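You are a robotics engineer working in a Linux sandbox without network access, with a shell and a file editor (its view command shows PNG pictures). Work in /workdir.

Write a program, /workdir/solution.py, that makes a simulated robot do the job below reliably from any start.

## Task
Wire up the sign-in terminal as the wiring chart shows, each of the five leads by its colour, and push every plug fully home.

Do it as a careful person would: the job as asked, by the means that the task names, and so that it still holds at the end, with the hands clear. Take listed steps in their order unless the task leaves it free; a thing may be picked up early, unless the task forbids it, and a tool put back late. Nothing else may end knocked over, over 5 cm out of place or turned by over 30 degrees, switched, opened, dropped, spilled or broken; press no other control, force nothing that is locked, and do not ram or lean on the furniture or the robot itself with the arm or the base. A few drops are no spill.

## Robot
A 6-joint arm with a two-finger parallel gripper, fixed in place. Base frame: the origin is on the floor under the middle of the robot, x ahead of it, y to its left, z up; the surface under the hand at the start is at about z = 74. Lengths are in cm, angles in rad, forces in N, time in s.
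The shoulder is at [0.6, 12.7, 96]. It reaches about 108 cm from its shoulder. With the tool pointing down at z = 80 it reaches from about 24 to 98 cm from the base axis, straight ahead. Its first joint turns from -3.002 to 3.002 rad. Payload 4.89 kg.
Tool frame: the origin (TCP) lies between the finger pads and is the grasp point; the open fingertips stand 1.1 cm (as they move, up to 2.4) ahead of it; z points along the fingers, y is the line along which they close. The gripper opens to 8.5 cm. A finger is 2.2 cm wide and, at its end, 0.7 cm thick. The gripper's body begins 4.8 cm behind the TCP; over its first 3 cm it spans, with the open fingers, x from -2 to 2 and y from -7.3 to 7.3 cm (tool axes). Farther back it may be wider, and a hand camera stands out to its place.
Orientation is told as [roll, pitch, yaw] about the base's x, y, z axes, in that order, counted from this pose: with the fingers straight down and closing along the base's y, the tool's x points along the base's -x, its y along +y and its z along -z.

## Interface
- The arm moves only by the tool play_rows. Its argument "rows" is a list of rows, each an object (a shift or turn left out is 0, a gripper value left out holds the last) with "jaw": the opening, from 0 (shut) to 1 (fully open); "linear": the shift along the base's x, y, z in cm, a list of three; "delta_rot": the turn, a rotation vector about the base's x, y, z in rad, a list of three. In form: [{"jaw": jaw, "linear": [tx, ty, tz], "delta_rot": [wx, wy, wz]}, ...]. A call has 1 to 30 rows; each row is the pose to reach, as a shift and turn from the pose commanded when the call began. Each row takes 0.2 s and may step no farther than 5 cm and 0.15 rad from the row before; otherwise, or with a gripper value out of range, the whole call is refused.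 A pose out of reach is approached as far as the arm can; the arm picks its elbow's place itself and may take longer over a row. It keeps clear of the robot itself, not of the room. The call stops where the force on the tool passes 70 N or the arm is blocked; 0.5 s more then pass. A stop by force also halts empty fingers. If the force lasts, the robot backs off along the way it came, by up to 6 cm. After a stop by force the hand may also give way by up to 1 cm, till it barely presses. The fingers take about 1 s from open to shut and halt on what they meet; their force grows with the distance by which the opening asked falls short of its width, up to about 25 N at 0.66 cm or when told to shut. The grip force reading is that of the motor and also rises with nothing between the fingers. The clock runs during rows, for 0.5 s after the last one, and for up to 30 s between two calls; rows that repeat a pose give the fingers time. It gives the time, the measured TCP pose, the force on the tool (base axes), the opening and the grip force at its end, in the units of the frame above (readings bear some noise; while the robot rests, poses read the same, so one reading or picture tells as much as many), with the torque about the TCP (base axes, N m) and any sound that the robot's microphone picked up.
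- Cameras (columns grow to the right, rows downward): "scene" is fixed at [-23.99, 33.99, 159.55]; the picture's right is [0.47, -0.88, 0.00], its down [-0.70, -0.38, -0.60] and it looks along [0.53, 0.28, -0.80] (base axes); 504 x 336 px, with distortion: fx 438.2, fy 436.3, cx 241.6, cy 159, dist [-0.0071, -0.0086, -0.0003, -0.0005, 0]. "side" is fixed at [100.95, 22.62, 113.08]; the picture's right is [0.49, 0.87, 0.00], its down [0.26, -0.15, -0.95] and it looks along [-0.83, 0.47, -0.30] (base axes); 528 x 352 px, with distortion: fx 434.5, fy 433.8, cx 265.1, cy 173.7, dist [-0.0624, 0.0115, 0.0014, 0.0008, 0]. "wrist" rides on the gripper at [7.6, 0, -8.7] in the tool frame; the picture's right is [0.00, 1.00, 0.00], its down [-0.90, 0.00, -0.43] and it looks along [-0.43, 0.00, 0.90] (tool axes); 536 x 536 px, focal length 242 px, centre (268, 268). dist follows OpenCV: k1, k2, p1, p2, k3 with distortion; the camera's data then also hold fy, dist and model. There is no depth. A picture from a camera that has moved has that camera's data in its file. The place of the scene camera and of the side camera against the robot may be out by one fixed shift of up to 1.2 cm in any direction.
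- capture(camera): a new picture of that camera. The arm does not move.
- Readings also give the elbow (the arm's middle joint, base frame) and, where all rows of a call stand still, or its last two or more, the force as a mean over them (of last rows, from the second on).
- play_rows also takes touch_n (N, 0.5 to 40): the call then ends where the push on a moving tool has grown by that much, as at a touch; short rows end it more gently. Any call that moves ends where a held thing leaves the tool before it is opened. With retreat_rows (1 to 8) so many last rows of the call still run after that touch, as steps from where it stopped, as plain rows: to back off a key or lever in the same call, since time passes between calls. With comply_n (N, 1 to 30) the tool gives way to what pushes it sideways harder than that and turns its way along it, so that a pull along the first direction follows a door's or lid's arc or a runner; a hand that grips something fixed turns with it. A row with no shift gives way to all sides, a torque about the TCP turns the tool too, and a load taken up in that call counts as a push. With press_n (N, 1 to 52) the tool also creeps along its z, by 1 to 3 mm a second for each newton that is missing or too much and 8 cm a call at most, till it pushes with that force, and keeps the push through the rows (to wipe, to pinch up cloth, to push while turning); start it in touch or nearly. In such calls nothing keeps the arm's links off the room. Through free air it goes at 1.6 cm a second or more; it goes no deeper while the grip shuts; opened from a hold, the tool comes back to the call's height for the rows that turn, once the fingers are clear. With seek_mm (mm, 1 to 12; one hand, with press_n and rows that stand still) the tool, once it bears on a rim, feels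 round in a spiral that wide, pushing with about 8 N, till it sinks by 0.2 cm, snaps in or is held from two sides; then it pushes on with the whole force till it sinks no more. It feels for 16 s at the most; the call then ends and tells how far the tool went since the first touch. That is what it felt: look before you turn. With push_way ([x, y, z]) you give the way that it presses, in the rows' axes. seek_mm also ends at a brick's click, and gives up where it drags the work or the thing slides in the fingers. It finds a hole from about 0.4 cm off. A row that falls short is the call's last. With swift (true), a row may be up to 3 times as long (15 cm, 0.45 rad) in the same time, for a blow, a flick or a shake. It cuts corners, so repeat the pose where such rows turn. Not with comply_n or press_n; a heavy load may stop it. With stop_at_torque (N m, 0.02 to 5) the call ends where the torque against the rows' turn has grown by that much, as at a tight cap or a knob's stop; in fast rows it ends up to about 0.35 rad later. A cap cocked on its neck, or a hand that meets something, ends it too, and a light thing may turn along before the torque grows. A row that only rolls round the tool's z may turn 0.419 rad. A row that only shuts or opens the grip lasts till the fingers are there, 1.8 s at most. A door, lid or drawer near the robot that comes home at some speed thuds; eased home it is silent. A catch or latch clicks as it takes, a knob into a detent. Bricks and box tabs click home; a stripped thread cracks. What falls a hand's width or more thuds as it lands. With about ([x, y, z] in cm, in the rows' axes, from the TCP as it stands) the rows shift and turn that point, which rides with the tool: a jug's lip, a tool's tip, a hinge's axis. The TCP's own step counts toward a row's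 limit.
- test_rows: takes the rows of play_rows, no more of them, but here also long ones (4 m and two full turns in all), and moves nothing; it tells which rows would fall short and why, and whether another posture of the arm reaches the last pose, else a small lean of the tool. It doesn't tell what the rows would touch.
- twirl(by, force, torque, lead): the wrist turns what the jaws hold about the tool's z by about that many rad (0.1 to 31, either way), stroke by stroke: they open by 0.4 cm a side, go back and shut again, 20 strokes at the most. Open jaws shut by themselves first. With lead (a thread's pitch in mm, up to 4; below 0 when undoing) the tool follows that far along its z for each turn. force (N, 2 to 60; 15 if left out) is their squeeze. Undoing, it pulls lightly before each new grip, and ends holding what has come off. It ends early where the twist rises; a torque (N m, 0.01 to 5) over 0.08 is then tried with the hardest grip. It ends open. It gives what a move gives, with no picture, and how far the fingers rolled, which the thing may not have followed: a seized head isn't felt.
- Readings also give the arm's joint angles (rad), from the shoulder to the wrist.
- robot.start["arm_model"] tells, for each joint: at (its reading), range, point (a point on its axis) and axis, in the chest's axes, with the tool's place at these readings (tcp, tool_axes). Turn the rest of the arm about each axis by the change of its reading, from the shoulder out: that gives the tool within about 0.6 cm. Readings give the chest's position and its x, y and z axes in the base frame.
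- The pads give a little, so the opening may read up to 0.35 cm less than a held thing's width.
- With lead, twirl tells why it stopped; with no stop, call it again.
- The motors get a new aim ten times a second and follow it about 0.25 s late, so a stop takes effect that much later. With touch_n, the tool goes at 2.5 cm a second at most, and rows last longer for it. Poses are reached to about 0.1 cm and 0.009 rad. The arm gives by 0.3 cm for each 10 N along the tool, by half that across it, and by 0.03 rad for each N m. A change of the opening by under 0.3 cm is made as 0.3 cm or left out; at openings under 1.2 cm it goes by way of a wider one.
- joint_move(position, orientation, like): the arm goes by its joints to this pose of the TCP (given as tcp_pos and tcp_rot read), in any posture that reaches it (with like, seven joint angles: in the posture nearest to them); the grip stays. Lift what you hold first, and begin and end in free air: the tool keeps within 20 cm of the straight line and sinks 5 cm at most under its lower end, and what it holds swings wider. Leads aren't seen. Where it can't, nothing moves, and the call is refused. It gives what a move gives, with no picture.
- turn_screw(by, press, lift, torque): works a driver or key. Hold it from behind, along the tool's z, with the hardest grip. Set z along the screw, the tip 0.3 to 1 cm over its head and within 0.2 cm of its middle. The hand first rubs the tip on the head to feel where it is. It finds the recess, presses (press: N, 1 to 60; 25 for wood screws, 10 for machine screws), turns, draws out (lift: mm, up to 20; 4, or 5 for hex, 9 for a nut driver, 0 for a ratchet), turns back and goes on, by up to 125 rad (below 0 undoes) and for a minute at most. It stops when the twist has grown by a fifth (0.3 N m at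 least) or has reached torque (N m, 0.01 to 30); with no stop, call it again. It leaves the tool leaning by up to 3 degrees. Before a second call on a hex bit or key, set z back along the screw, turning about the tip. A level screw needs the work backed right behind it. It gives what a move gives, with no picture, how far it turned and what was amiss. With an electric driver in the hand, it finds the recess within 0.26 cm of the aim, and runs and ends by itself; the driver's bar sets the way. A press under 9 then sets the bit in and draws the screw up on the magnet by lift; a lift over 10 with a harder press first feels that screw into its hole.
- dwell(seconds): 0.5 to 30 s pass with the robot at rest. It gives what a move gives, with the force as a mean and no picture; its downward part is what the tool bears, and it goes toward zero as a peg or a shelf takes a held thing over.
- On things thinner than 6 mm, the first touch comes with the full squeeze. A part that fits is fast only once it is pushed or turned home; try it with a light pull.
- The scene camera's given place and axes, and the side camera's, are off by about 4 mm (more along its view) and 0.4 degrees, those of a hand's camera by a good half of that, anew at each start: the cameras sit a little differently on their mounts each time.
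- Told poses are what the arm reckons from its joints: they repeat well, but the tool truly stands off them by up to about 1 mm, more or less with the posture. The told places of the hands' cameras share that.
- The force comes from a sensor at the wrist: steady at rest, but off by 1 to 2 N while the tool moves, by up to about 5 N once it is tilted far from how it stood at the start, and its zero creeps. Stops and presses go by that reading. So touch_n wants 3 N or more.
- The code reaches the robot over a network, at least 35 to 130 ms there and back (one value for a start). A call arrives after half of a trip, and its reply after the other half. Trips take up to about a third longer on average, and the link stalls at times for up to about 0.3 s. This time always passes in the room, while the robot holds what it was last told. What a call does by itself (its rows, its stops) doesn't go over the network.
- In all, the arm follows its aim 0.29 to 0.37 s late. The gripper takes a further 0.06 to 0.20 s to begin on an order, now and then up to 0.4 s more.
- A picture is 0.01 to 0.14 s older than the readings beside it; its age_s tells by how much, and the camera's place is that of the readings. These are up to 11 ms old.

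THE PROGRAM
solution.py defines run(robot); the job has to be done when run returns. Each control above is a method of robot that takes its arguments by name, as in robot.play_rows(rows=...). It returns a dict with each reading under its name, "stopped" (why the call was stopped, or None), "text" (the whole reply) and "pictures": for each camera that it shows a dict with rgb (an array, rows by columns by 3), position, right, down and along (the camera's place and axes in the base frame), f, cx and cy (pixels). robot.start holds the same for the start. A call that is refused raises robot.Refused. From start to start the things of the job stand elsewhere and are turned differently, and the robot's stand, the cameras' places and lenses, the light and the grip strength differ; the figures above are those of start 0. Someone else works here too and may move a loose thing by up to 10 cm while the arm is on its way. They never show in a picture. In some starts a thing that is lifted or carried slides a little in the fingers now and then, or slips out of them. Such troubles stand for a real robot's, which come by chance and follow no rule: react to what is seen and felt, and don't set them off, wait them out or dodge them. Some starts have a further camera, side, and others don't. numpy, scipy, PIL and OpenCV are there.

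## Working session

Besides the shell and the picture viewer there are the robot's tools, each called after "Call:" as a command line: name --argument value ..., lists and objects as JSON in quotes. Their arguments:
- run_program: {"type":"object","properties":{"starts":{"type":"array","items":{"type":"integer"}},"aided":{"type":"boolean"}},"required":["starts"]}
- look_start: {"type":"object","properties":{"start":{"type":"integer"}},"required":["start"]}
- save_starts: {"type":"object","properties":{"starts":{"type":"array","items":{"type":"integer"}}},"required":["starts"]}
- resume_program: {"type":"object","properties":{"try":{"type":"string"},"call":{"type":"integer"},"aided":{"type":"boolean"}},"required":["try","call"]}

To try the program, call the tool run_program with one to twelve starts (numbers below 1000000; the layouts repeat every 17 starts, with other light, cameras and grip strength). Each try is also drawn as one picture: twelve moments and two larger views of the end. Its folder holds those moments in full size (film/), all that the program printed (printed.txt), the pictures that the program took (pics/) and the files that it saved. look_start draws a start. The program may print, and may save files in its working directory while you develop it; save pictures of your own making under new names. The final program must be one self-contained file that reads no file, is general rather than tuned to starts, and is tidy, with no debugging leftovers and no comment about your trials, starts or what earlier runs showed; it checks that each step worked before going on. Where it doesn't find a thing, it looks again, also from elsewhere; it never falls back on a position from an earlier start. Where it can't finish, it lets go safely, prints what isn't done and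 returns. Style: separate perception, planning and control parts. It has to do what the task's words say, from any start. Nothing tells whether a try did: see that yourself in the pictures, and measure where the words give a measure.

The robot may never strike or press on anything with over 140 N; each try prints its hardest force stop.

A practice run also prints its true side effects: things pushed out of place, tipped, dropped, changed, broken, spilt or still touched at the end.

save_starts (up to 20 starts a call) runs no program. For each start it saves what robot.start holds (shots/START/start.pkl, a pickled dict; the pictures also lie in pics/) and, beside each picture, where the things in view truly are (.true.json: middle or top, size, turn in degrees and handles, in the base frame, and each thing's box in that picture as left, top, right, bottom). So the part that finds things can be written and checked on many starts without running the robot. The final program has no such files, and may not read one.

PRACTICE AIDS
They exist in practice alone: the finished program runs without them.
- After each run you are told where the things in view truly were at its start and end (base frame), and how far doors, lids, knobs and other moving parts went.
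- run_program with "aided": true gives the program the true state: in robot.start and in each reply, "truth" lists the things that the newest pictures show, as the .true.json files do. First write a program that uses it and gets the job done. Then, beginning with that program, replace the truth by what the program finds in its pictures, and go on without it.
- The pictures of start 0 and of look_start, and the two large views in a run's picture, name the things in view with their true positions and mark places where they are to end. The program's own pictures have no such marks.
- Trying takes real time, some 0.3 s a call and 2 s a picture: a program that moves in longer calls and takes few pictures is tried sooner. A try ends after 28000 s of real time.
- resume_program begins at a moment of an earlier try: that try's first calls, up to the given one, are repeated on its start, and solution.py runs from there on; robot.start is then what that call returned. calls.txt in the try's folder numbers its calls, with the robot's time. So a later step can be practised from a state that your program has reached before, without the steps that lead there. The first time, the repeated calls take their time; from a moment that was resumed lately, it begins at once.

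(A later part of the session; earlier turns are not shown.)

```bash
cd /workdir; grep -B8 -A5 "insert False" runs/023_start105/log.txt | head -0; awk '/^TASK/{b=""} {b=b"\n"$0} /insert False/{f=1} /insert True/&&f{print b; f=0}' runs/023_start105/log.txt | grep -v "ON_RIM \[.*-0.8[3-6]/[89]$" | cut -c1-230;  awk '/^TASK/{b=""} {b=b"\n"$0} /JAMMED/{f=1} /insert True/&&f{print b; f=0}' runs/023_start114/log.txt runs/022_start27/log.txt runs/022_start28/log.txt | grep -v "last\|TASK"| cut -c1-210
```

```text
TASK t660 v77 PRINTER connect blue [-13.1 -24.2   0.6] h34 r-1 roll4 s1.00 seen 3 of 3 setbacks 1
  close blue [-13.1 -24.2   0.7] h34 r0 roll-15 s1.00  cov/beside [0, 1]
  last [ 0.02 -0.01 -0.  ] s1.00
  grasp True lean0.22 roll0.00 open2.9 dz-0.07 w 1.77 28.8
  pick x-0.37 z2.48 lean12.6 s1.00
  held t687 v82 x-0.37 z2.54 lean15.1 s1.00 fit1.00  rise -3 w 1.77
  push ON_RIM [-0.03 -0.02] r-0 -0.77/2 -0.72/4 -0.69/5 -0.62/7 -0.59/11 -0.60/16 -0.59/9
  push ON_RIM [-0.02  0.03] r-1 -0.82/5 -0.77/7 -0.77/7 -0.64/8 -0.59/12 -0.55/14 -0.55/16 -0.55/19 -0.54/23 -0.53/26 -0.52/12
  push ON_RIM [-0.17 -0.45] r-0 -0.83/3 -0.82/8 -0.83/11 -0.83/15 -0.83/5
  push ON_RIM [0.05 0.5 ] r-0 -0.83/3 -0.81/8 -0.81/12 -0.81/14 -0.81/8
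  insert False
  held t823 v83 x-0.39 z2.58 lean16.2 s1.00 fit1.00  rise -1 w 1.71
  push HOME [ 0.03 -0.  ] r-0 -0.72/2 -0.64/4 -0.55/6 -0.53/8 -0.51/11 -0.50/15 -0.49/18 -0.46/19 -0.38/20 -0.29/22 -0.25/24 0.15/15* 0.15/20 0.16/9
  insert True

  close green [22.8 -6.6  0.6] h-1 r1 roll-7 s0.93  cov/beside [0, 0]
  grasp True lean0.35 roll0.00 open2.6 dz0.02 w 1.39 25.1
  pick x-0.36 z2.49 lean19.1 s0.93
  held t180 v31 x-0.33 z2.46 lean17.0 s1.00 fit1.00  rise 2 w 1.39
  push JAMMED [0.05 0.12] r-0 -1.27/2 -1.23/5 -1.23/7 -1.23/10 -0.91/6 -0.66/2 -0.65/4 -0.65/8 -0.64/11 -0.55/15 -0.55/16 -0.48/18 -0.46/22 -0.45/23 -0.36/26 -0.36/11
  push JAMMED [0.02 0.19] r-4 -1.17/2 -1.03/3 -0.95/5 -0.88/6 -0.86/7 -0.69/5 -0.65/7 -0.65/10 -0.63/14 -0.62/17 -0.62/20 -0.61/23 -0.60/26 -0.61/15
  push HOME [0.02 0.07] r3 -1.25/2 -1.08/2 -1.06/3 -0.94/5 -0.88/6 -0.61/2 -0.61/4 -0.52/6 -0.47/9 -0.43/12 -0.40/13 -0.33/15 -0.00/8* 0.04/10 0.06/13 0.06/16 0.06/7
  insert True

  close blue [-21.1 -23.2   0.9] h58 r-10 roll-3 s0.99 err [-0.06  0.03  0.01] h-0 tilt 79 z[73.8, 76.0] cov/beside [0, 1]
  grasp True lean0.04 roll0.00 open2.9 dz0.00 w 1.73 30.3
  pick x-0.48 z2.31 lean12.3 s0.99
  held t437 v57 x-0.45 z2.34 lean12.9 s1.00 err [-0.04  0.   -0.03] h-0 tilt 89 z[78.3, 79.7] rise -1 w 1.73
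  push JAMMED [-0.03  0.01] r-1 -0.86/2 -0.79/4 -0.73/6 -0.69/8 -0.63/12 -0.63/14 -0.62/18 -0.61/21 -0.52/21 -0.48/23 -0.40/25 -0.40/12
  push JAMMED [-0.02  0.05] r-4 -0.83/2 -0.76/4 -0.68/6 -0.66/7 -0.66/11 -0.59/14 -0.55/15 -0.50/20 -0.48/21 -0.45/25 -0.41/26 -0.39/14
  push HOME [-0.01 -0.02] r3 -0.84/2 -0.77/3 -0.68/5 -0.66/7 -0.65/9 -0.50/11 -0.48/12 -0.44/15 -0.00/8* 0.01/9 0.01/13 0.01/17 0.02/8
  insert True

  close green [17.8 -8.7  0.6] h46 r0 roll4 s1.00 err [ 0.02 -0.   -0.01] h-1 tilt 90 z[74.0, 75.2] cov/beside [0, 0]
  grasp True lean0.34 roll0.00 open2.6 dz0.01 w 1.4 29.8
  pick x-0.34 z2.50 lean19.1 s1.00
  held t643 v81 x-0.42 z2.44 lean16.7 s1.00 err [-0.01 -0.06  0.07] h-0 tilt 90 z[78.4, 79.6] rise 2 w 1.4
  push JAMMED [0.01 0.17] r-0 -1.24/2 -1.19/2 -1.19/7 -1.17/9 -0.84/5 -0.62/3 -0.58/4 -0.57/7 -0.54/10 -0.48/13 -0.46/14 -0.41/18 -0.39/21 -0.37/23 -0.37/27 -0.37/12
  push ON_RIM [0.06 0.  ] r-4 -1.26/3 -1.26/6 -1.27/9 -1.26/12 -1.26/7
  push ON_RIM [ 0.04 -0.21] r-4 -1.26/2 -1.26/4 -1.27/7 -1.28/13 -1.28/4
  push JAMMED [-0.    0.25] r-4 -1.04/2 -0.97/5 -0.94/6 -0.90/9 -0.85/12 -0.83/13 -0.67/12 -0.67/16 -0.66/20 -0.66/23 -0.64/26 -0.65/14
  push HOME [-0.01  0.13] r3 -1.08/2 -0.99/3 -0.88/4 -0.67/2 -0.62/3 -0.52/5 -0.48/6 -0.43/9 -0.39/12 -0.36/13 -0.31/15 0.10/8* 0.11/10 0.12/14 0.11/17 0.12/7
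  insert True
```

```bash
cd /workdir; ls; cat build.sh; wc -l src/p*.py dev/tail.py; grep -n "tip_outside\|SEARCH_PITCHES" src/p*.py
```

```text
__pycache__
build.sh
dev
pics
runs
shots
solution.py
src
src_022
start0
v
#!/bin/sh
# ./build.sh dev [extra]  -> solution.py with logging tail ; ./build.sh -> clean
cd /workdir
cat src/p*.py > solution.py
if [ "$1" = dev ]; then cat dev/tail.py $2 >> solution.py; fi
python -m py_compile solution.py && wc -l solution.py
   22 src/p0_head.py
  311 src/p1_model.py
  381 src/p2_survey.py
  261 src/p3_leads.py
  320 src/p4_plan.py
  146 src/p5_control.py
  291 src/p6_job.py
   95 dev/tail.py
 1827 total
src/p5_control.py:133:            tip_outside = depth < 0.4 - held.kind.tip
src/p5_control.py:140:            elif force > rim_force and depth - light_depth < 0.09 and tip_outside:
src/p5_control.py:143:                outcome = Push.ON_RIM if tip_outside else Push.JAMMED
src/p6_job.py:138:    SEARCH_PITCHES = (0, 0.06, -0.06, 0.12, -0.12)
src/p6_job.py:227:        homes = [home for pitch in self.SEARCH_PITCHES if (home := self.poses.home_pose(held.pitched(pitch), port))]
```

```bash
cd /workdir; cat src/p0_head.py src/p1_model.py
```

```text
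"""Wire up the sign-in terminal as its wiring chart shows.

The hand camera is calibrated on the scene, the chart and the labels are read and the ports are measured. Then, plug
by plug: look over the table, pick a plug that lies free (or draw one free by its cable), check how it sits in the
fingers and push it home. At the end every port is inspected.

The parts of this file: models, perception, planning, control, and the job that joins them.
Lengths are in cm, angles in rad and forces in N, in the base frame unless another is named.
"""
import itertools
from dataclasses import dataclass, replace
from enum import Enum
from functools import cached_property, lru_cache

import cv2
import numpy as np
from scipy.ndimage import map_coordinates
from scipy.optimize import least_squares, linear_sum_assignment
from scipy.sparse.csgraph import dijkstra
from scipy.spatial.distance import cdist
from scipy.spatial.transform import Rotation


# ======================================================================================================================
# Models of the robot and of the equipment
# ======================================================================================================================

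UP = np.array([0.0, 0.0, 1.0])
TOOL_DOWN = np.diag([-1.0, 1.0, -1.0])
CAMERA_IN_TOOL = np.array([7.6, 0.0, -8.7])
FULL_OPENING = 8.5
PAD_HALF_WIDTH = 1.1
PAD_THICKNESS = 0.75
ROUGH_TABLE_HEIGHT = 74.0

TERMINAL_TITLE = 'SIGN-IN TERMINAL'
TERMINAL_LABELS = ('PRINTER', 'READER', 'CHIME', 'NET', 'POWER')
DEVICE_NAMES = ('BADGE PRINTER', 'CARD READER', 'DOOR CHIME', 'NETWORK BOX', 'POWER PACK')
HUES = {'red': (2, 24), 'yellow': (50, 24), 'green': (130, 36), 'blue': (217, 36)}  # middle and play, in degrees
COLOURS = (*HUES, 'black')
TERMINAL_HEIGHT = 6.0
TERMINAL_HALF_WIDTH = 12.5
TITLE_SETBACK = 2.0
BOX_HALF_WIDTH, BOX_DEPTH = 5.4, 12.0
CHART_NEAREST, CHART_HEIGHT = 9.0, 32.0
PORT_HEIGHT = 3.0
LABEL_HEIGHT = 4.9
BODY_LENGTH, BODY_HEIGHT, BODY_ROUNDING = 2.8, 1.2, 0.24
BOOT_LENGTH = 1.0
CABLE_RADIUS = 0.2
CABLE_LENGTH = 40.0


@dataclass(frozen=True)
class Kind:
    """A kind of connector: the size of its socket, the width of the plug's body and the length of its tip."""
    socket: tuple
    is_round: bool
    width: float
    tip: float


KINDS = (Kind((1.3, 0.52), False, 1.7, 0.9), Kind((1.25, 0.87), False, 1.4, 1.3),
         Kind((0.42, 0.42), True, 1.4, 1.4), Kind((0.62, 0.62), True, 1.4, 1.0))


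class JobError(Exception):
    """The job cannot go on."""


def other_colours(colour):
    return [other for other in COLOURS if other != colour]


def length(vector):
    return np.linalg.norm(vector, axis=-1)


def unit(vector):
    return vector / length(vector)[..., None]


def level(heading):
    """The horizontal unit vector at this heading."""
    return np.array([np.cos(heading), np.sin(heading), 0.0])


def nearest_turn(angle, reference):
    """The angle plus the whole turns that bring it nearest to the reference."""
    return reference + (angle - reference + np.pi) % (2 * np.pi) - np.pi


def attitude(heading, rise, roll):
    """Axes whose x points at the heading, raised by `rise`, and that are rolled about that x."""
    return Rotation.from_euler('ZYX', [heading, -rise, roll]).as_matrix()


def cuboid(xs, ys, zs):
    """All points that have one of these coordinates on each axis."""
    return np.array(list(itertools.product(xs, ys, zs)), float)


def block_clearance(blocks, points):
    """The least distance of points from upright blocks, each given by its lowest and its highest corner."""
    return min(np.maximum(low - points, points - high).max(1).min() for low, high in blocks)


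@dataclass(frozen=True)
class Pose:
    """A pose of the tool. The hand camera looks along the heading; with a lean the fingers point that way too."""
    position: np.ndarray
    heading: float
    lean: float = 0.0
    roll: float = 0.0

    @cached_property
    def axes(self):
        return attitude(self.heading, self.lean, self.roll) @ TOOL_DOWN

    def to_base(self, points):
        return self.position + np.asarray(points) @ self.axes.T

    def to_tool(self, points):
        return (np.asarray(points) - self.position) @ self.axes

    @classmethod
    def of(cls, reading):
        """The measured pose. The first and the last joint tell which turn of the heading it is."""
        roll, pitch, yaw = reading['tcp_rot']
        joints = reading['joint angles']
        return cls(np.array(reading['tcp_pos']), nearest_turn(yaw, joints[0] - joints[-1]), -pitch, roll)

    def shifted(self, shift):
        return replace(self, position=self.position + shift)

    def placing(self, in_tool, at):
        """This attitude, moved so that a point of the tool lies at the given place."""
        return replace(self, position=at - self.axes @ in_tool)

    def towards(self, other, share):
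        """The pose at this share of the way to another."""
        return Pose(*(a + (b - a) * share for a, b in zip((self.position, self.heading, self.lean, self.roll),
                                                          (other.position, other.heading, other.lean, other.roll))))


def fingertip(opening):
    """How far the fingertips stand ahead of the TCP at this opening."""
    return np.sqrt(5.75 ** 2 - (opening / 2 - 0.55) ** 2) - 3.28


def gripper_parts(opening):
    """The corners of convex parts that enclose the gripper, in the tool frame."""
    half, tip = opening / 2, fingertip(opening)
    swing = 0.8 * (1 - opening / FULL_OPENING)
    knuckle = (3.06 + 3.15 * np.cos(swing) + 0.38 * np.sin(swing), -8.35 + 3.15 * np.sin(swing))
    finger = [cuboid((-PAD_HALF_WIDTH, PAD_HALF_WIDTH), (half, half + PAD_THICKNESS), (tip - 3.8, tip)),
              cuboid((-0.9, 0.9), (half, half + 1.45), (tip - 3.8, tip - 1.0)),
              np.vstack([cuboid((-1.4, 1.4), (half, half + 1.6), (tip - 3.6,)),
                         cuboid((-1.4, 1.4), (half, half + 3.2), (tip - 4.7, tip - 5.7))]),
              np.vstack([cuboid((-2, 2), (half + 0.1, half + 1.45), (tip - 3.8, tip - 5)),
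                         cuboid((-2, 2), (0.6, 2), (-7.75,))]),
              np.vstack([cuboid((-1.2, 1.2), (half + 1.9, half + 3.2), (tip - 5.1,)),
                         cuboid((-1.2, 1.2), (3, knuckle[0] + 0.7), (knuckle[1] - 0.7, knuckle[1] + 0.3))])]
    return finger + [part * [1, -1, 1] for part in finger] + [cuboid((-3.2, 3.2), (-3.8, 3.8), (-8.5, -6.2))]


@dataclass(frozen=True)
class Row:
    """The line of the box fronts: its middle on the table, and the heading that points into the fronts.

    Row coordinates count from there to the right, inward and up."""
    origin: np.ndarray
    heading: float

    @property
    def inward(self):
        return level(self.heading)

    @property
    def right(self):
        return level(self.heading - np.pi / 2)

    @property
    def table(self):
        return self.origin[2]

    def point(self, right, inward, up):
        return self.origin + right * self.right + inward * self.inward + up * UP

    def place(self, coordinates):
        return self.origin + coordinates @ np.array([self.right, self.inward, UP])

    def coordinates(self, points):
        return (np.asarray(points) - self.origin) @ np.array([self.right, self.inward, UP]).T

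    def distance(self, points):
        """How far the points are in front of the boxes."""
        return (self.origin - points) @ self.inward


@dataclass(frozen=True)
class Plug:
    """A plug: the middle of its body, axes whose x points to its tip, and how well pictures bear that out."""
    colour: str
    kind: Kind
    centre: np.ndarray
    axes: np.ndarray
    support: float = 0.0
    on_side: bool = False

    @property
    def heading(self):
        return np.arctan2(self.axes[1, 0], self.axes[0, 0])

    @property
    def rise(self):
        return np.arcsin(self.axes[2, 0])

    @property
    def width(self):
        return BODY_HEIGHT if self.on_side else self.kind.width

    @property
    def height(self):
        return self.kind.width if self.on_side else BODY_HEIGHT

    @property
    def fits_port(self):
        return self.kind.is_round or not self.on_side

    @property
    def half_size(self):
        return np.array([BODY_LENGTH, self.width, self.height]) / 2

    @property
    def front(self):
        return self.place([BODY_LENGTH / 2, 0, 0])

    @property
    def body(self):
        return self.place(cuboid((-1, 1), (-1, 1), (-1, 1)) * self.half_size)

    @property
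    def ends(self):
        """The corners of two convex parts that enclose the tip and the boot."""
        across, high = np.outer(self.kind.socket, (-0.5, 0.5))[::-1 if self.on_side else 1]
        return [self.place(cuboid(BODY_LENGTH / 2 + np.array([0, self.kind.tip]), across, high)),
                self.place(cuboid(-BODY_LENGTH / 2 - np.array([0, BOOT_LENGTH]), (-0.3, 0.3), (-0.3, 0.3)))]

    def place(self, points):
        """Where points are that are given in the plug's own axes."""
        return self.centre + np.asarray(points) @ self.axes.T

    def turned_over(self):
        """The plug as it would lie on the next face of its body."""
        return replace(self, on_side=not self.on_side, centre=self.place([0, 0, (self.width - self.height) / 2]))

    def pitched(self, angle):
        """The plug with its body lowered by turning it about the middle of its tip."""
        pivot = np.array([(BODY_LENGTH + self.kind.tip) / 2, 0, 0])
        axes = self.axes @ attitude(0, angle, 0)
        return replace(self, centre=self.place(pivot) - axes @ pivot, axes=axes)

    def clearance(self, points):
        """The least distance of the points from the body, the tip and the boot."""
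        ends = np.array([BODY_LENGTH + 2 * self.kind.tip, *self.kind.socket]) / 2
        return block_clearance([(-self.half_size, self.half_size), (-ends, ends)], (points - self.centre) @ self.axes)

    def in_base(self, pose):
        """A plug that is given in the tool frame, with the tool at this pose."""
        return replace(self, centre=pose.to_base(self.centre), axes=pose.axes @ self.axes)

    def held_at(self, pose):
        """The plug in the tool frame, as pads that shut at this pose centre it and square it up."""
        sideways = np.array([0.0, 1.0, 0.0])
        forward = unit(self.axes[:, 0] @ pose.axes * (1 - sideways))
        return replace(self, centre=pose.to_tool(self.centre) * (1 - sideways),
                       axes=np.array([forward, sideways, np.cross(forward, sideways)]).T)


@dataclass(eq=False)
class Port:
    """A socket, the height of its box, the colour that the chart gives it and whether it has its plug."""
    name: str
    position: np.ndarray
    kind: Kind
    box_height: float
    colour: str
    filled: bool = False


@dataclass(frozen=True)
class Station:
    """The row of boxes, with their ports from left to right."""
    row: Row
    ports: list

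    def seated(self, port):
        """The port's plug as it stands when it is fully home."""
        return Plug(port.colour, port.kind, port.position - BODY_LENGTH / 2 * self.row.inward,
                    attitude(self.row.heading, 0, 0))

    def open_ports(self, colour=None):
        """The ports that still want a plug, or one of this colour."""
        return [port for port in self.ports if not port.filled and colour in (None, port.colour)]

    def filled_ports(self, colour=None):
        return [port for port in self.ports if port.filled and colour in (None, port.colour)]

    @property
    def wired(self):
        """The colours of the leads that are in at both ends."""
        return [colour for colour in COLOURS if not self.open_ports(colour)]

    @cached_property
    def boxes(self):
        """Blocks in row coordinates that enclose the boxes."""
        rights = self.row.coordinates([port.position for port in self.ports])[:, 0]
        return [np.array([(right - BOX_HALF_WIDTH, 0, 0), (right + BOX_HALF_WIDTH, BOX_DEPTH, port.box_height)])
                for port, right in zip(self.ports, rights)]

    @property
    def plugs_home(self):
        """Blocks in row coordinates that enclose the plugs in the ports."""
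        return [self.row.coordinates(port.position)
                + np.array([(-port.kind.width / 2, -BODY_LENGTH - BOOT_LENGTH, -BODY_HEIGHT / 2),
                            (port.kind.width / 2, 0, BODY_HEIGHT / 2)]) for port in self.filled_ports()]

    def clearance(self, points):
        """The least distance of the points from those blocks and from the room that the chart may take."""
        chart = np.array([(-100, CHART_NEAREST, 0), (100, 100, CHART_HEIGHT)])
        return block_clearance([*self.boxes, *self.plugs_home, chart], self.row.coordinates(points))
```

```bash
cd /workdir; cat src/p5_control.py src/p6_job.py dev/tail.py
```

```text
# ======================================================================================================================
# Control
# ======================================================================================================================

class Push(Enum):
    HOME, ON_RIM, JAMMED, FAILED = range(4)


class Hand:
    """The gripper with its camera. Every move starts from the measured pose, so that errors do not add up."""
    ROWS_PER_CALL = 20
    TRAVEL_HEIGHT = 11.5
    GIVE = 0.018  # cm for each N across the tool
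    PUSH_STEP, OVERSHOOT = 0.12, 0.7
    LIGHT_FORCE, HOME_FORCE, JAM_MARGIN = 6.5, 16.0, 13.0

    def __init__(self, robot):
        self.robot, self.reading = robot, robot.start
        self.mount, self.table = np.zeros(6), ROUGH_TABLE_HEIGHT

    @property
    def pose(self):
        return Pose.of(self.reading)

    @property
    def opening(self):
        return self.reading['gripper_width']

    @property
    def holds_something(self):
        return self.opening > 0.05 and self.reading['finger_force'] > 5

    @property
    def heard_snap(self):
        return any(line.startswith('heard') and 'snap' in line for line in self.reading['text'].splitlines())

    def holds(self, plug):
        return abs(self.opening - plug.width) < 0.1

    def look(self):
        return View(self.robot.capture(camera='wrist')['pictures']['wrist'], self.mount, self.pose, self.opening)

    def move(self, target, step=4.0, turn=0.13, opening=None, **options):
        """Go straight to a pose, by at most `step` and `turn` a row. Tells whether the tool got there."""
        start = self.pose
        swing = length([target.heading - start.heading, target.lean - start.lean, target.roll - start.roll])
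        count = int(max(length(target.position - start.position) / step, swing / turn)) + 1
        poses = [start.towards(target, min(number / count, 1)) for number in range(1, count + 2)]
        jaw = {} if opening is None else {'jaw': opening / FULL_OPENING}
        for chunk in np.array_split(poses, len(poses) // self.ROWS_PER_CALL + 1):
            base = self.pose
            rows = [{'linear': (pose.position - base.position).tolist(),
                     'delta_rot': Rotation.from_matrix(pose.axes @ base.axes.T).as_rotvec().tolist(), **jaw}
                    for pose in chunk]
            self.reading = self.robot.play_rows(rows=rows, **options)
            if self.reading['stopped'] or length(self.pose.position - chunk[-1].position) > 0.7:
                return False
        return abs(self.pose.heading - target.heading) < 0.05

    def shift(self, shift, **options):
        return self.move(self.pose.shifted(shift), **options)

    def travel(self, target, opening=None):
        """Go to a pose by a way that is clear of the boxes and the leads. Tells whether the tool got there."""
        def headroom(pose):
            return max(self.table + self.TRAVEL_HEIGHT - pose.position[2], 0)

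        return ((headroom(self.pose) < 1 or self.shift(headroom(self.pose) * UP, step=3))
                and self.move(target.shifted(headroom(target) * UP), opening=opening)
                and (headroom(target) < 0.1 or self.move(target, step=2)))

    def feel_towards(self, target):
        """Go slowly to a pose, or until the tool touches something."""
        self.move(target, step=0.4, touch_n=4)

    def draw_towards(self, target, step=1.0):
        """Go to a pose with a lead in the fingers. Tells whether the tool got there without the lead catching."""
        return self.move(target, step=step, turn=0.1, touch_n=6)

    def set_opening(self, *openings):
        """Take the fingers through these openings to the last one. Tells whether no force stopped that."""
        rows = [{'jaw': opening / FULL_OPENING} for opening in (*openings, openings[-1], openings[-1])]
        self.reading = self.robot.play_rows(rows=rows)
        return not self.reading['stopped']

    def shut(self):
        """Shut the fingers slowly, so that they do not ride up hard on a cable. Tells whether they hold something."""
        return self.set_opening(*np.arange(self.opening - 0.35, 0.9, -0.35), 0) and self.holds_something

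    def hover_over(self, grip):
        return self.travel(grip.pose.shifted(HOVER_HEIGHT * UP), grip.opening)

    def grasp(self, grip):
        """Come down on a grip from above it and shut the fingers. Tells whether they got there and hold something."""
        if not self.move(grip.pose.shifted(1.5 * UP), step=2):
            return False
        self.feel_towards(grip.pose)
        return self.pose.position[2] < grip.pose.position[2] + 0.4 and self.shut()

    def let_go(self):
        """Open the fingers a little and draw them back along themselves."""
        self.set_opening(np.clip(self.opening + 0.9, 1.6, FULL_OPENING))
        self.shift(-5 * self.pose.axes[:, 2], step=1.5)

    def put_back(self, grip):
        """Take a lead that has caught on something back to where it was picked, and let go."""
        self.move(grip.pose.shifted((self.pose.position - grip.pose.position) * UP), step=1, turn=0.1)
        self.feel_towards(grip.pose.shifted(0.2 * UP))
        self.let_go()

    def set_down(self):
        """Lower whatever the fingers hold until it touches, and let go."""
        if self.holds_something:
            self.feel_towards(self.pose.shifted((self.table - self.pose.position[2]) * UP))
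            self.let_go()

    def nudge(self, shift):
        """Shift the aim a little, also against a load."""
        self.reading = self.robot.play_rows(rows=[{'linear': shift.tolist()}] * 2)

    def push(self, held, seated, rim_force):
        """Push the held plug straight on to its seat in small steps, and ease off again. Tells how that ended.

        A socket gives way as the force grows and ends with a snap; its rim does not give at all."""
        direction = seated.axes[:, 0]
        at_rest, outcome = self.reading['wrist_force'] @ direction, None
        light_depth, snapped = -np.inf, False
        while outcome is None:
            self.nudge(self.PUSH_STEP * direction)
            depth = (self.pose.to_base(held.front) - seated.front) @ direction
            force = at_rest - self.reading['wrist_force'] @ direction
            tip_outside = depth < 0.4 - held.kind.tip
            snapped = snapped or self.heard_snap
            light_depth = depth if force < self.LIGHT_FORCE else light_depth
            if snapped:
                outcome = Push.HOME if force > self.HOME_FORCE or depth > self.OVERSHOOT else None
            elif depth > self.OVERSHOOT or self.reading['stopped']:
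                outcome = Push.FAILED
            elif force > rim_force and depth - light_depth < 0.09 and tip_outside:
                outcome = Push.ON_RIM
            elif force > rim_force + self.JAM_MARGIN:
                outcome = Push.ON_RIM if tip_outside else Push.JAMMED
        self.nudge(-self.GIVE * force * direction)
        return outcome


# ======================================================================================================================
# The job: looking
# ======================================================================================================================

# Viewpoints: the camera's row coordinates, then the tool's heading off the row's, its lean and its roll.
CHART_VIEWPOINTS = ((5, -15, 24, 0.0, 1.0, 0.0), (-7, -16, 22, -0.1, 1.05, 0.0))
STATION_VIEWPOINTS = ((-22, -16, 27, 0.3, 0.45, 0.0), (-36, -16, 26, -0.1, 0.45, 0.2), (-34, -17, 14, -0.3, 0.6, 0.0),
                      (-20, -17, 14, 0.35, 0.6, -0.25), (-7, -17, 13, -0.3, 0.65, 0.25), (7, -17, 13, 0.3, 0.65, -0.25),
                      (20, -17, 14, -0.35, 0.6, 0.25), (33, -17, 14, 0.2, 0.6, 0.0), (31, -17, 25, -0.1, 0.45, 0.0),
                      (17, -14, 27, -0.3, 0.3, 0.3), (0, -10, 38, 0.0, -0.15, 0.0))
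TABLE_VIEWPOINTS = ((21, -22, 36, 0.0, 0.05, 0.0), (-21, -22, 36, 0.0, 0.05, 0.0))
FURTHER_VIEWPOINTS = ((-21, -31, 34, 0.0, -0.2, 0.0), (21, -31, 34, 0.0, -0.2, 0.0))
REST_VIEWPOINT = (0, -25, 30, 0.0, 0.3, 0.0)


class Scout:
    """Takes the hand camera round and tells what it finds. Where it misses something, it looks again from elsewhere."""
    SEARCH_HEIGHT, CLOSE_HEIGHT = 38.0, 21.0
    SEARCH_AZIMUTHS, SEARCH_RADIUS = (0.9, 1.6, 0.2, -0.6, -1.4), 60.0
    SURVEY_OFFSETS = ((0, 0, 0), (4, -2, 1), (-4, 1, 2), (8, -4, 0))
    CABLE_HEIGHTS = (CABLE_RADIUS, 1.0, 1.8, 2.6)

    def __init__(self, hand, arm):
        self.hand, self.arm = hand, arm
        self.row = self.station = None

    def go_to(self, viewpoint):
        *coordinates, turn, lean, roll = viewpoint
        place = self.row.point(*coordinates)
        pose = self.arm.turned_to(place, self.row.heading + turn, lean, roll).placing(CAMERA_IN_TOOL, place)
        self.hand.travel(self.arm.within_reach(pose))

    def look_from(self, viewpoint):
        """A view from as near to the viewpoint as the hand gets."""
        self.go_to(viewpoint)
        return self.hand.look()

    def look_at_leads(self, viewpoints):
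        return [LeadView(self.look_from(viewpoint), self.station) for viewpoint in viewpoints]

    def look_closely(self, place, offsets=((-7, -10), (7, -10), (0, 0))):
        right, inward, _ = self.row.coordinates(place)
        return self.look_at_leads((right + across, min(inward + ahead, -3), self.CLOSE_HEIGHT, 0.0, 0.15, 0.0)
                                  for across, ahead in offsets)

    def find_row(self, scene):
        """Find the terminal from above: over the leads as the fixed camera's view shows them, then all round."""
        height = ROUGH_TABLE_HEIGHT + self.SEARCH_HEIGHT
        places = [colourful_spot(scene), *(self.SEARCH_RADIUS * level(azimuth) for azimuth in self.SEARCH_AZIMUTHS)]
        self.hand.shift(max(height - self.hand.pose.position[2], 0) * UP, opening=FULL_OPENING)
        for place, turn in itertools.product((place for place in places if place is not None), (0, 0.7, -0.7)):
            place = np.array([*place[:2], height])
            self.hand.move(self.arm.within_reach(self.arm.turned_to(place, self.arm.azimuth(place) + turn, 0.3)))
            self.row = find_terminal(self.hand.look())
            if self.row:
                return
        raise JobError('the terminal is not in sight')

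    def survey(self):
        """Calibrate the camera, read the chart and measure the ports."""
        def look_from_all(viewpoints):
            return [self.look_from(np.add(viewpoint, (*offset, 0, 0, 0))) for viewpoint in viewpoints]

        self.hand.travel(self.arm.turned_to(self.row.point(0, -10, self.SEARCH_HEIGHT), self.row.heading, 0.3))
        chart_views, views, wiring = [], [], None
        for offset in self.SURVEY_OFFSETS:
            chart_views = chart_views if wiring else look_from_all(CHART_VIEWPOINTS)
            views += look_from_all(STATION_VIEWPOINTS)
            mount = calibrate_mount(chart_views + views[-len(STATION_VIEWPOINTS):])
            if mount is None:
                continue
            self.hand.mount = mount
            chart_views, views = ([view.remounted(mount) for view in group] for group in (chart_views, views))
            wiring = wiring or read_wiring(chart_views, self.row)
            self.station = wiring and find_station(chart_views + views, self.row, wiring)
            if self.station:
                self.row, self.hand.table = self.station.row, self.station.row.table
                return
        raise JobError('not all ports were found' if wiring else 'the chart could not be read')

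    def look_over_table(self):
        """An Overview of the loose plugs and the leads."""
        overview = Overview(self.look_at_leads(TABLE_VIEWPOINTS), self.station)
        if overview.is_complete:
            return overview
        return Overview(overview.lead_views + self.look_at_leads(FURTHER_VIEWPOINTS), self.station)

    def measure_lying(self, rough):
        """A loose plug as it is measured from close by (None if it is not found there), and the views of it."""
        lead_views = self.look_closely(rough.centre)
        sheet = Sheet.around(rough.centre, self.row.right, -self.row.inward, 12, 12, 0.1)
        guess = min(spot_plugs(lead_views, sheet, rough.colour, rough.kind), default=None,
                    key=lambda plug: length(plug.centre - rough.centre))
        return guess and fit_lying_plug(lead_views, guess), lead_views

    def still_lies(self, plug):
        """Whether a plug under the hand is still where it was measured."""
        now = fit_plug([LeadView(self.hand.look(), self.station)], plug, LYING_SPREAD / 10, reaches=(0.3, 0.2))
        return now.support >= 0.5 and length(now.centre - plug.centre) < 0.25

    def measure_held(self, held, least_support):
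        """How the plug sits in the fingers now; as before if the picture does not tell that clearly."""
        lead_views, pose = [LeadView(self.hand.look(), self.station)], self.hand.pose
        plug = fit_plug(lead_views, held.in_base(pose), HELD_SPREAD, is_held=True)
        return plug.held_at(pose) if plug.support >= least_support else held

    def measure_cable(self, place, colour):
        """The spots near a place where a lead's cable can be taken, on the table or hanging over it."""
        lead_views = self.look_closely(place)
        sheets = [level_sheet(self.row, place, height, 20, 16, 0.08) for height in self.CABLE_HEIGHTS]
        return [spot for sheet in sheets for spot in spot_cable(lead_views, sheet, colour)]

    def measure_seated(self, ports):
        """The plugs in neighbouring ports, None for a port that shows no plug."""
        middle, plugs = np.mean([port.position for port in ports], axis=0), [None] * len(ports)
        for offsets in (((-3, -4), (3, -4)), ((-6, -9), (6, -9))):
            lead_views = self.look_closely(middle, offsets)
            for number, port in enumerate(ports):
                plug = plugs[number] or fit_seated_plug(lead_views, self.station.seated(port))
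                plugs[number] = plug if plug.support >= 0.45 else None
            if all(plugs):
                break
        return plugs


# ======================================================================================================================
# The job: handling
# ======================================================================================================================

class Fitter:
    """Puts the plugs into their ports one by one, and checks each step before the next."""
    MOST_TASKS = 60
    MOST_STANDING_OUT, MOST_SKEW = 0.2, 0.07
    RIM_FORCES, LEAST_SUPPORTS = (12.0, 18.0), (0.7, 0.4)  # for the first and the second round at a port
    SEARCH_OFFSETS = ((0, 0), (0, -0.28), (0, 0.28), (0.24, -0.14), (-0.24, -0.14), (0.24, 0.14), (-0.24, 0.14),
                      (0, -0.55), (0, 0.55))
    SEARCH_PITCHES = (0, 0.06, -0.06, 0.12, -0.12)

    def __init__(self, hand, arm, scout):
        self.hand, self.scout, self.station, self.row = hand, scout, scout.station, scout.row
        self.poses = PosePlanner(arm, self.station)
        self.draws, self.tasks = DrawPlanner(self.poses), TaskPlanner(self.poses)
        self.overview, self.reseated = None, set()

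    def wire_up(self):
        for _ in range(self.MOST_TASKS):
            if self.station.open_ports():
                self.do_next_task()
            elif self.inspect():
                return
        raise JobError('too many attempts')

    def do_next_task(self):
        self.overview = self.scout.look_over_table()
        task = self.tasks.next_task(self.overview)
        if task.action is Action.CONNECT:
            task = self.connect(task)
        if task.action is Action.DRAW:
            self.draw_out(task.port.colour, task.plug)
        self.tasks.record(task)

    def inspect(self):
        """Look at every port, and reseat a plug that is not fully home. Tells whether all were right."""
        ports = self.station.ports
        plugs = [plug for pair in zip(ports[::2], ports[1::2]) for plug in self.scout.measure_seated(pair)]
        faults = [(port, plug) for port, plug in zip(ports, plugs) if not (plug and self.is_home(plug, port))]
        for port, plug in faults:
            port.filled = False
            if plug:
                self.reseat(plug, port)
        return not faults

    def is_home(self, plug, port):
        """Whether a plug is fully in. If it leans again after reseating, that is only the pull of its cable."""
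        is_straight = abs(plug.axes[:, 0] @ self.row.right) < self.MOST_SKEW
        return self.row.distance(plug.front) < self.MOST_STANDING_OUT and (is_straight or port in self.reseated)

    def connect(self, task):
        """Pick a loose plug and put it into its port. Gives the task, changed to DRAW if the plug is not free."""
        plug, lead_views = self.scout.measure_lying(task.plug)
        if not plug:
            return task
        grip = self.tasks.grip_for(plug, task.port, lead_views, self.overview.plugs_but(task.plug))
        if not grip or plug.support <= 0.6:
            return Task(Action.DRAW, task.port, plug)
        held = self.hand.hover_over(grip) and self.scout.still_lies(plug) and self.take(plug, grip)
        if not held:
            return task
        if (self.hand.draw_towards(grip.pose.shifted(self.poses.CARRY_HEIGHT * UP))
                and self.hand.draw_towards(self.poses.stand_off(held, task.port))):
            self.plug_in(held, task.port)
        elif self.hand.shut() and self.hand.holds(held):
            self.hand.put_back(grip)
            return Task(Action.DRAW, task.port, plug)
        else:
            self.hand.let_go()
        return task

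    def take(self, plug, grip):
        """Shut the fingers on a plug. Gives it in the tool frame, or None after letting go again."""
        if self.hand.grasp(grip):
            plug = min(plug, plug.turned_over(), key=lambda lying: abs(lying.width - self.hand.opening))
            if self.hand.holds(plug):
                return plug.held_at(self.hand.pose)
        self.hand.let_go()
        return None

    def plug_in(self, held, port):
        """Push the held plug home from in front of its port, and let go; lay it down if that fails."""
        for rim_force, least_support in zip(self.RIM_FORCES, self.LEAST_SUPPORTS) if held.fits_port else ():
            held = self.scout.measure_held(held, least_support)
            port.filled = self.insert(held, port, rim_force)
            if port.filled or not (self.hand.holds(held) and self.hand.move(self.poses.stand_off(held, port), step=1)):
                break
        if self.hand.holds_something and not port.filled:
            pose = self.poses.resting_pose(held, port, self.overview)
            if not self.hand.draw_towards(pose.shifted(3 * UP)):
                self.hand.set_down()
                return
            self.hand.feel_towards(pose)
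        self.hand.let_go()

    def insert(self, held, port, rim_force):
        """Try round the port while the tip meets its rim, and other pitches while it jams. Tells whether it is home."""
        inward, seated, tip = self.row.inward, self.station.seated(port), held.kind.tip
        homes = [home for pitch in self.SEARCH_PITCHES if (home := self.poses.home_pose(held.pitched(pitch), port))]
        offsets = [right * self.row.right + up * UP for right, up in self.SEARCH_OFFSETS]
        if not (homes and self.hand.draw_towards(homes[0].shifted(-(tip + 2) * inward))):
            return False
        while homes and offsets:
            in_line = self.hand.draw_towards(homes[0].shifted(offsets[0] - (tip + 0.4) * inward), step=0.4)
            outcome = self.hand.push(held, seated, rim_force) if in_line and self.hand.holds(held) else Push.FAILED
            if outcome is Push.HOME:
                return True
            self.hand.shift(-(0.5 if outcome is Push.ON_RIM else tip) * inward, step=0.25)
            if outcome is Push.FAILED:
                break
            (offsets if outcome is Push.ON_RIM else homes).pop(0)
        self.hand.shift(-2.5 * inward, step=0.4)
        return False

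    def reseat(self, plug, port):
        """Take a plug out of its port and put it in anew. If it does not come out, the next inspection decides."""
        self.reseated.add(port)
        seated = self.station.seated(port)
        plug = replace(seated, centre=seated.centre - self.row.distance(plug.front) * self.row.inward)
        grip = self.poses.seated_grip(plug)
        held = grip and self.hand.hover_over(grip) and self.take(plug, grip)
        if held and self.hand.shift(-3 * self.row.inward, step=0.4):
            self.hand.draw_towards(self.poses.stand_off(held, port))
            self.plug_in(held, port)
        else:
            self.hand.set_down()
            port.filled = True

    def draw_out(self, colour, plug):
        """Draw a plug into the open by its cable. The next look over the table tells how that came out."""
        overview = self.overview
        end = plug.centre if plug else self.draws.lead_end(overview, colour)
        if end is None:
            return
        rough = self.draws.plan(spot_cable(overview.lead_views, overview.sheet, colour), end, colour, overview)
        place = rough[0].pose.position if rough else self.draws.place_on_lead(overview, colour, end)
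        plan = self.draws.plan(self.scout.measure_cable(place, colour), end, colour, overview)
        self.draws.record(plan[0].pose.position if plan else place)
        if not plan:
            return
        grip, goal = plan
        if not (self.hand.hover_over(grip) and self.hand.grasp(grip)):
            self.hand.let_go()
        elif self.hand.shift(1.5 * UP, step=1) and self.hand.draw_towards(goal.shifted(1.5 * UP)):
            self.hand.feel_towards(goal.shifted(0.4 * UP))
            self.hand.let_go()
        else:
            self.hand.put_back(grip)


def run(robot):
    hand, arm = Hand(robot), Arm(robot.start)
    scout = Scout(hand, arm)
    try:
        scout.find_row(View(robot.start['pictures']['scene']))
        scout.survey()
        Fitter(hand, arm, scout).wire_up()
    except Exception as error:
        names = [port.name for port in scout.station.open_ports()] if scout.station else ['all']
        print(f'Not done: {error}. Ports without their plug: {", ".join(names) or "none, but not all are confirmed"}.')
        hand.set_down()
    if scout.row:
        scout.go_to(REST_VIEWPOINT)

# ---- dev tail
import pickle as _pickle, time as _time
np.set_printoptions(precision=2, suppress=True, linewidth=200)
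def log(*a):
    with open('log.txt', 'a') as f: print(' '.join(map(str, a)).replace('np.float64', '').replace('array', ''), file=f)
_N = [0]
_TRUTH = [None]
def _look(self):
    r = self.robot.capture(camera='wrist')
    v = View(r['pictures']['wrist'], self.mount, self.pose, self.opening)
    _TRUTH[0] = r.get('truth'); v.number = _N[0]
    shot = dict(v.shot); shot['png'] = cv2.imencode('.png', shot.pop('rgb'))[1]
    p = self.pose
    _pickle.dump(dict(shot=shot, mount=self.mount, tool=(p.position, p.heading, p.lean, p.roll), opening=self.opening, truth=r.get('truth')), open('v%03d.pkl' % _N[0], 'wb'))
    _N[0] += 1
    return v
Hand.look = _look
_move = Hand.move
def _logged_move(self, target, *a, **k):
    ok = _move(self, target, *a, **k)
    if not ok and not ('touch_n' in k and k['touch_n'] < 5):
        log('   move short', _t(), target.position, round(target.heading, 2), 'at', self.pose.position, round(self.pose.heading, 2), (self.reading['stopped'] or '')[:80], [l for l in self.reading['text'].split('\n') if 'reach' in l], self.reading['wrist_force'])
    return ok
Hand.move = _logged_move
class _Spy:
    def __init__(self, robot): self._r = robot
    def __getattr__(self, n): return getattr(self._r, n)
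    def play_rows(self, **k):
        r = self._r.play_rows(**k)
        if r['stopped'] and 'limit' in r['stopped']: log('   STOP t%.0f' % r['time_s'], r['stopped'][:80], k['rows'][-1].keys())
        for l in r['text'].split('\n'):
            if l.startswith('heard') and 'snap' not in l: log('   t%.0f' % r['time_s'], l[:100])
        return r
_hand_init = Hand.__init__
Hand.__init__ = lambda s, robot: _hand_init(s, _Spy(robot))
_KIND = dict(blue=KINDS[0], red=KINDS[0], yellow=KINDS[1], green=KINDS[2], black=KINDS[3])
_JOB = [None]
def _true(p):
    best = None
    for t in _TRUTH[0] or []:
        if t['name'] == p.colour + ' plug':
            h = np.radians(t['yaw'] + 90); c = np.array(t['centre']) + level(h) * (BOOT_LENGTH - _KIND[p.colour].tip) / 2
            if best is None or np.linalg.norm(c - p.centre) < best[0]: best = (np.linalg.norm(c - p.centre), c, h, t)
    if best is None: return ''
    return 'err %s h%.0f tilt %s z%s' % ((p.centre - best[1]) @ p.axes, np.degrees(nearest_turn(p.heading - best[2], 0)), best[3].get('tilt'), best[3]['foot_top_z'])
def _desc(p):
    if p is None: return 'None'
    return '%s %s h%.0f r%.0f roll%.0f s%.2f' % (p.colour, _JOB[0].row.coordinates(p.centre).round(1), np.degrees(p.heading), np.degrees(p.rise), np.degrees(np.arcsin(p.axes[2, 1])), p.support) + ' SIDE' * p.on_side
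def _held(h):
    return 'None' if h is None else 'x%.2f z%.2f lean%.1f s%.2f' % (h.centre[0], h.centre[2], np.degrees(np.arctan2(h.axes[2, 0], -h.axes[0, 0])), h.support)
def _wrap(owner, name, after=None, before=None):
    f = getattr(owner, name) if owner else globals()[name]
    def g(*a, **k):
        if before: before(*a, **k)
        r = f(*a, **k)
        if after: after(r, *a, **k)
        return r
    if owner: setattr(owner, name, g)
    else: globals()[name] = g
def _t(): return 't%.0f v%d' % (_JOB[0].hand.reading['time_s'], _N[0])
_wrap(Scout, '__init__', lambda r, s, *a: _JOB.__setitem__(0, s))
_wrap(None, 'calibrate_mount', lambda r, v: log('mount', None if r is None else list(r.round(4))))
_wrap(None, 'read_wiring', lambda r, *a: log('wiring', r and ' '.join(c for _, c, _ in sorted(r, key=lambda l: TERMINAL_LABELS.index(l[0]))), r and all(TERMINAL_LABELS.index(a) == DEVICE_NAMES.index(b) for a, _, b in r)))
def _st(r, *a):
    log('station', r and (r.row.origin, round(np.degrees(r.row.heading), 2), [(round(float(r.row.coordinates(p.position)[0]), 2), KINDS.index(p.kind), round(float(p.box_height), 1)) for p in r.ports]))
    if r: _pickle.dump((r.row.origin, r.row.heading, [(p.name, p.position, KINDS.index(p.kind), p.box_height, p.colour) for p in r.ports]), open('station.pkl', 'wb'))
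_wrap(None, 'find_station', _st)
_wrap(TaskPlanner, 'next_task', lambda r, s, o: log('TASK', _t(), r.port.name, 'DRAW' if r.action is Action.DRAW else 'connect', _desc(r.plug), 'seen', len(o.plugs), 'of', sum(not p.filled for p in s.station.ports), 'setbacks', len(s.attempts[r.port.colour])))
_IN = [None]
def _fit(r, lvs, guess, spread, **k):
    if 'reaches' in k: log('  last', ((r.centre - guess.centre) @ guess.axes), 's%.2f' % r.support)
    elif spread is SEATED_SPREAD: log('  inspect', r.colour, r.on_side, (r.centre - guess.centre) @ guess.axes, 's%.2f' % r.support, 'h%.1f' % np.degrees(r.heading - guess.heading), _true(r))
    elif spread is HELD_SPREAD: _IN.append('fit%.2f ' % r.support + _true(r) + ' rise %.0f' % np.degrees(r.rise))
_wrap(None, 'fit_plug', _fit)
_wrap(None, 'fit_lying_plug', lambda r, lvs, g: log('  close', _desc(r), _true(r), 'cov/beside', [int(x) for x in surroundings(lvs, r)]))
_wrap(Hand, 'grasp', lambda r, s, g: log('  grasp', r, 'lean%.2f roll%.2f open%.1f' % (g.pose.lean, g.pose.roll, g.opening), 'dz%.2f' % (s.pose.position - g.pose.position)[2], 'w', s.opening, s.reading['finger_force']))
_wrap(Fitter, 'take', lambda r, *a: log('  pick', _held(r)))
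_wrap(Scout, 'measure_held', lambda r, s, h, l: log('  held', _t(), _held(r), _IN[-1], 'w', s.hand.opening))
_wrap(Fitter, 'insert', lambda r, s, home, *a: log('  insert', r))
_P = []
def _nudged(r, h, shift):
    _P.append('%.2f/%.0f%s' % ((h.pose.to_base(_IN[0][0].front) - _IN[0][1].front) @ _JOB[0].row.inward, -np.array(h.reading['wrist_force']) @ _JOB[0].row.inward, '*' if h.heard_snap else ''))
_wrap(Hand, 'nudge', _nudged)
def _pushed(r, h, held, seated, f):
    p = held.in_base(h.pose)
    log('  push', r.name, (p.front - seated.front)[[0, 2]], 'r%.0f' % np.degrees(p.rise), ' '.join(x for x in _P if not x.endswith(('/0', '/-0', '/1', '/-1')))); _P.clear()
_wrap(Hand, 'push', _pushed, lambda h, held, seated, f: _IN.__setitem__(0, (held, seated)))
_wrap(DrawPlanner, 'plan', lambda r, s, spots, end, c, o: log('  drawplan', len(spots), 'end', s.row.coordinates(end).round(1), r and (s.row.coordinates(r[0].pose.position).round(1), round(r[0].pose.heading, 2), s.row.coordinates(r[1].position).round(1), round(r[1].heading, 2))))
_wrap(PosePlanner, 'resting_pose', lambda r, *a: log('  lay_down roll', r.roll))
_wrap(Hand, 'put_back', lambda r, *a: log('  put_back', r))
_wrap(Hand, 'set_down', lambda r, *a: log('  set_down', __import__('traceback').format_exc()))
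_wrap(Fitter, 'reseat', lambda r, s, p, port: log('  reseat', port.name, port.filled))
_wrap(Scout, 'still_lies', lambda r, *a: r or log('  moved away'))
_wrap(None, 'run', lambda r, robot: log('END', _t(), 'cpu%.0f' % _time.process_time(), [p.name for p in _JOB[0].station.open_ports()] if _JOB[0].station else None))
```

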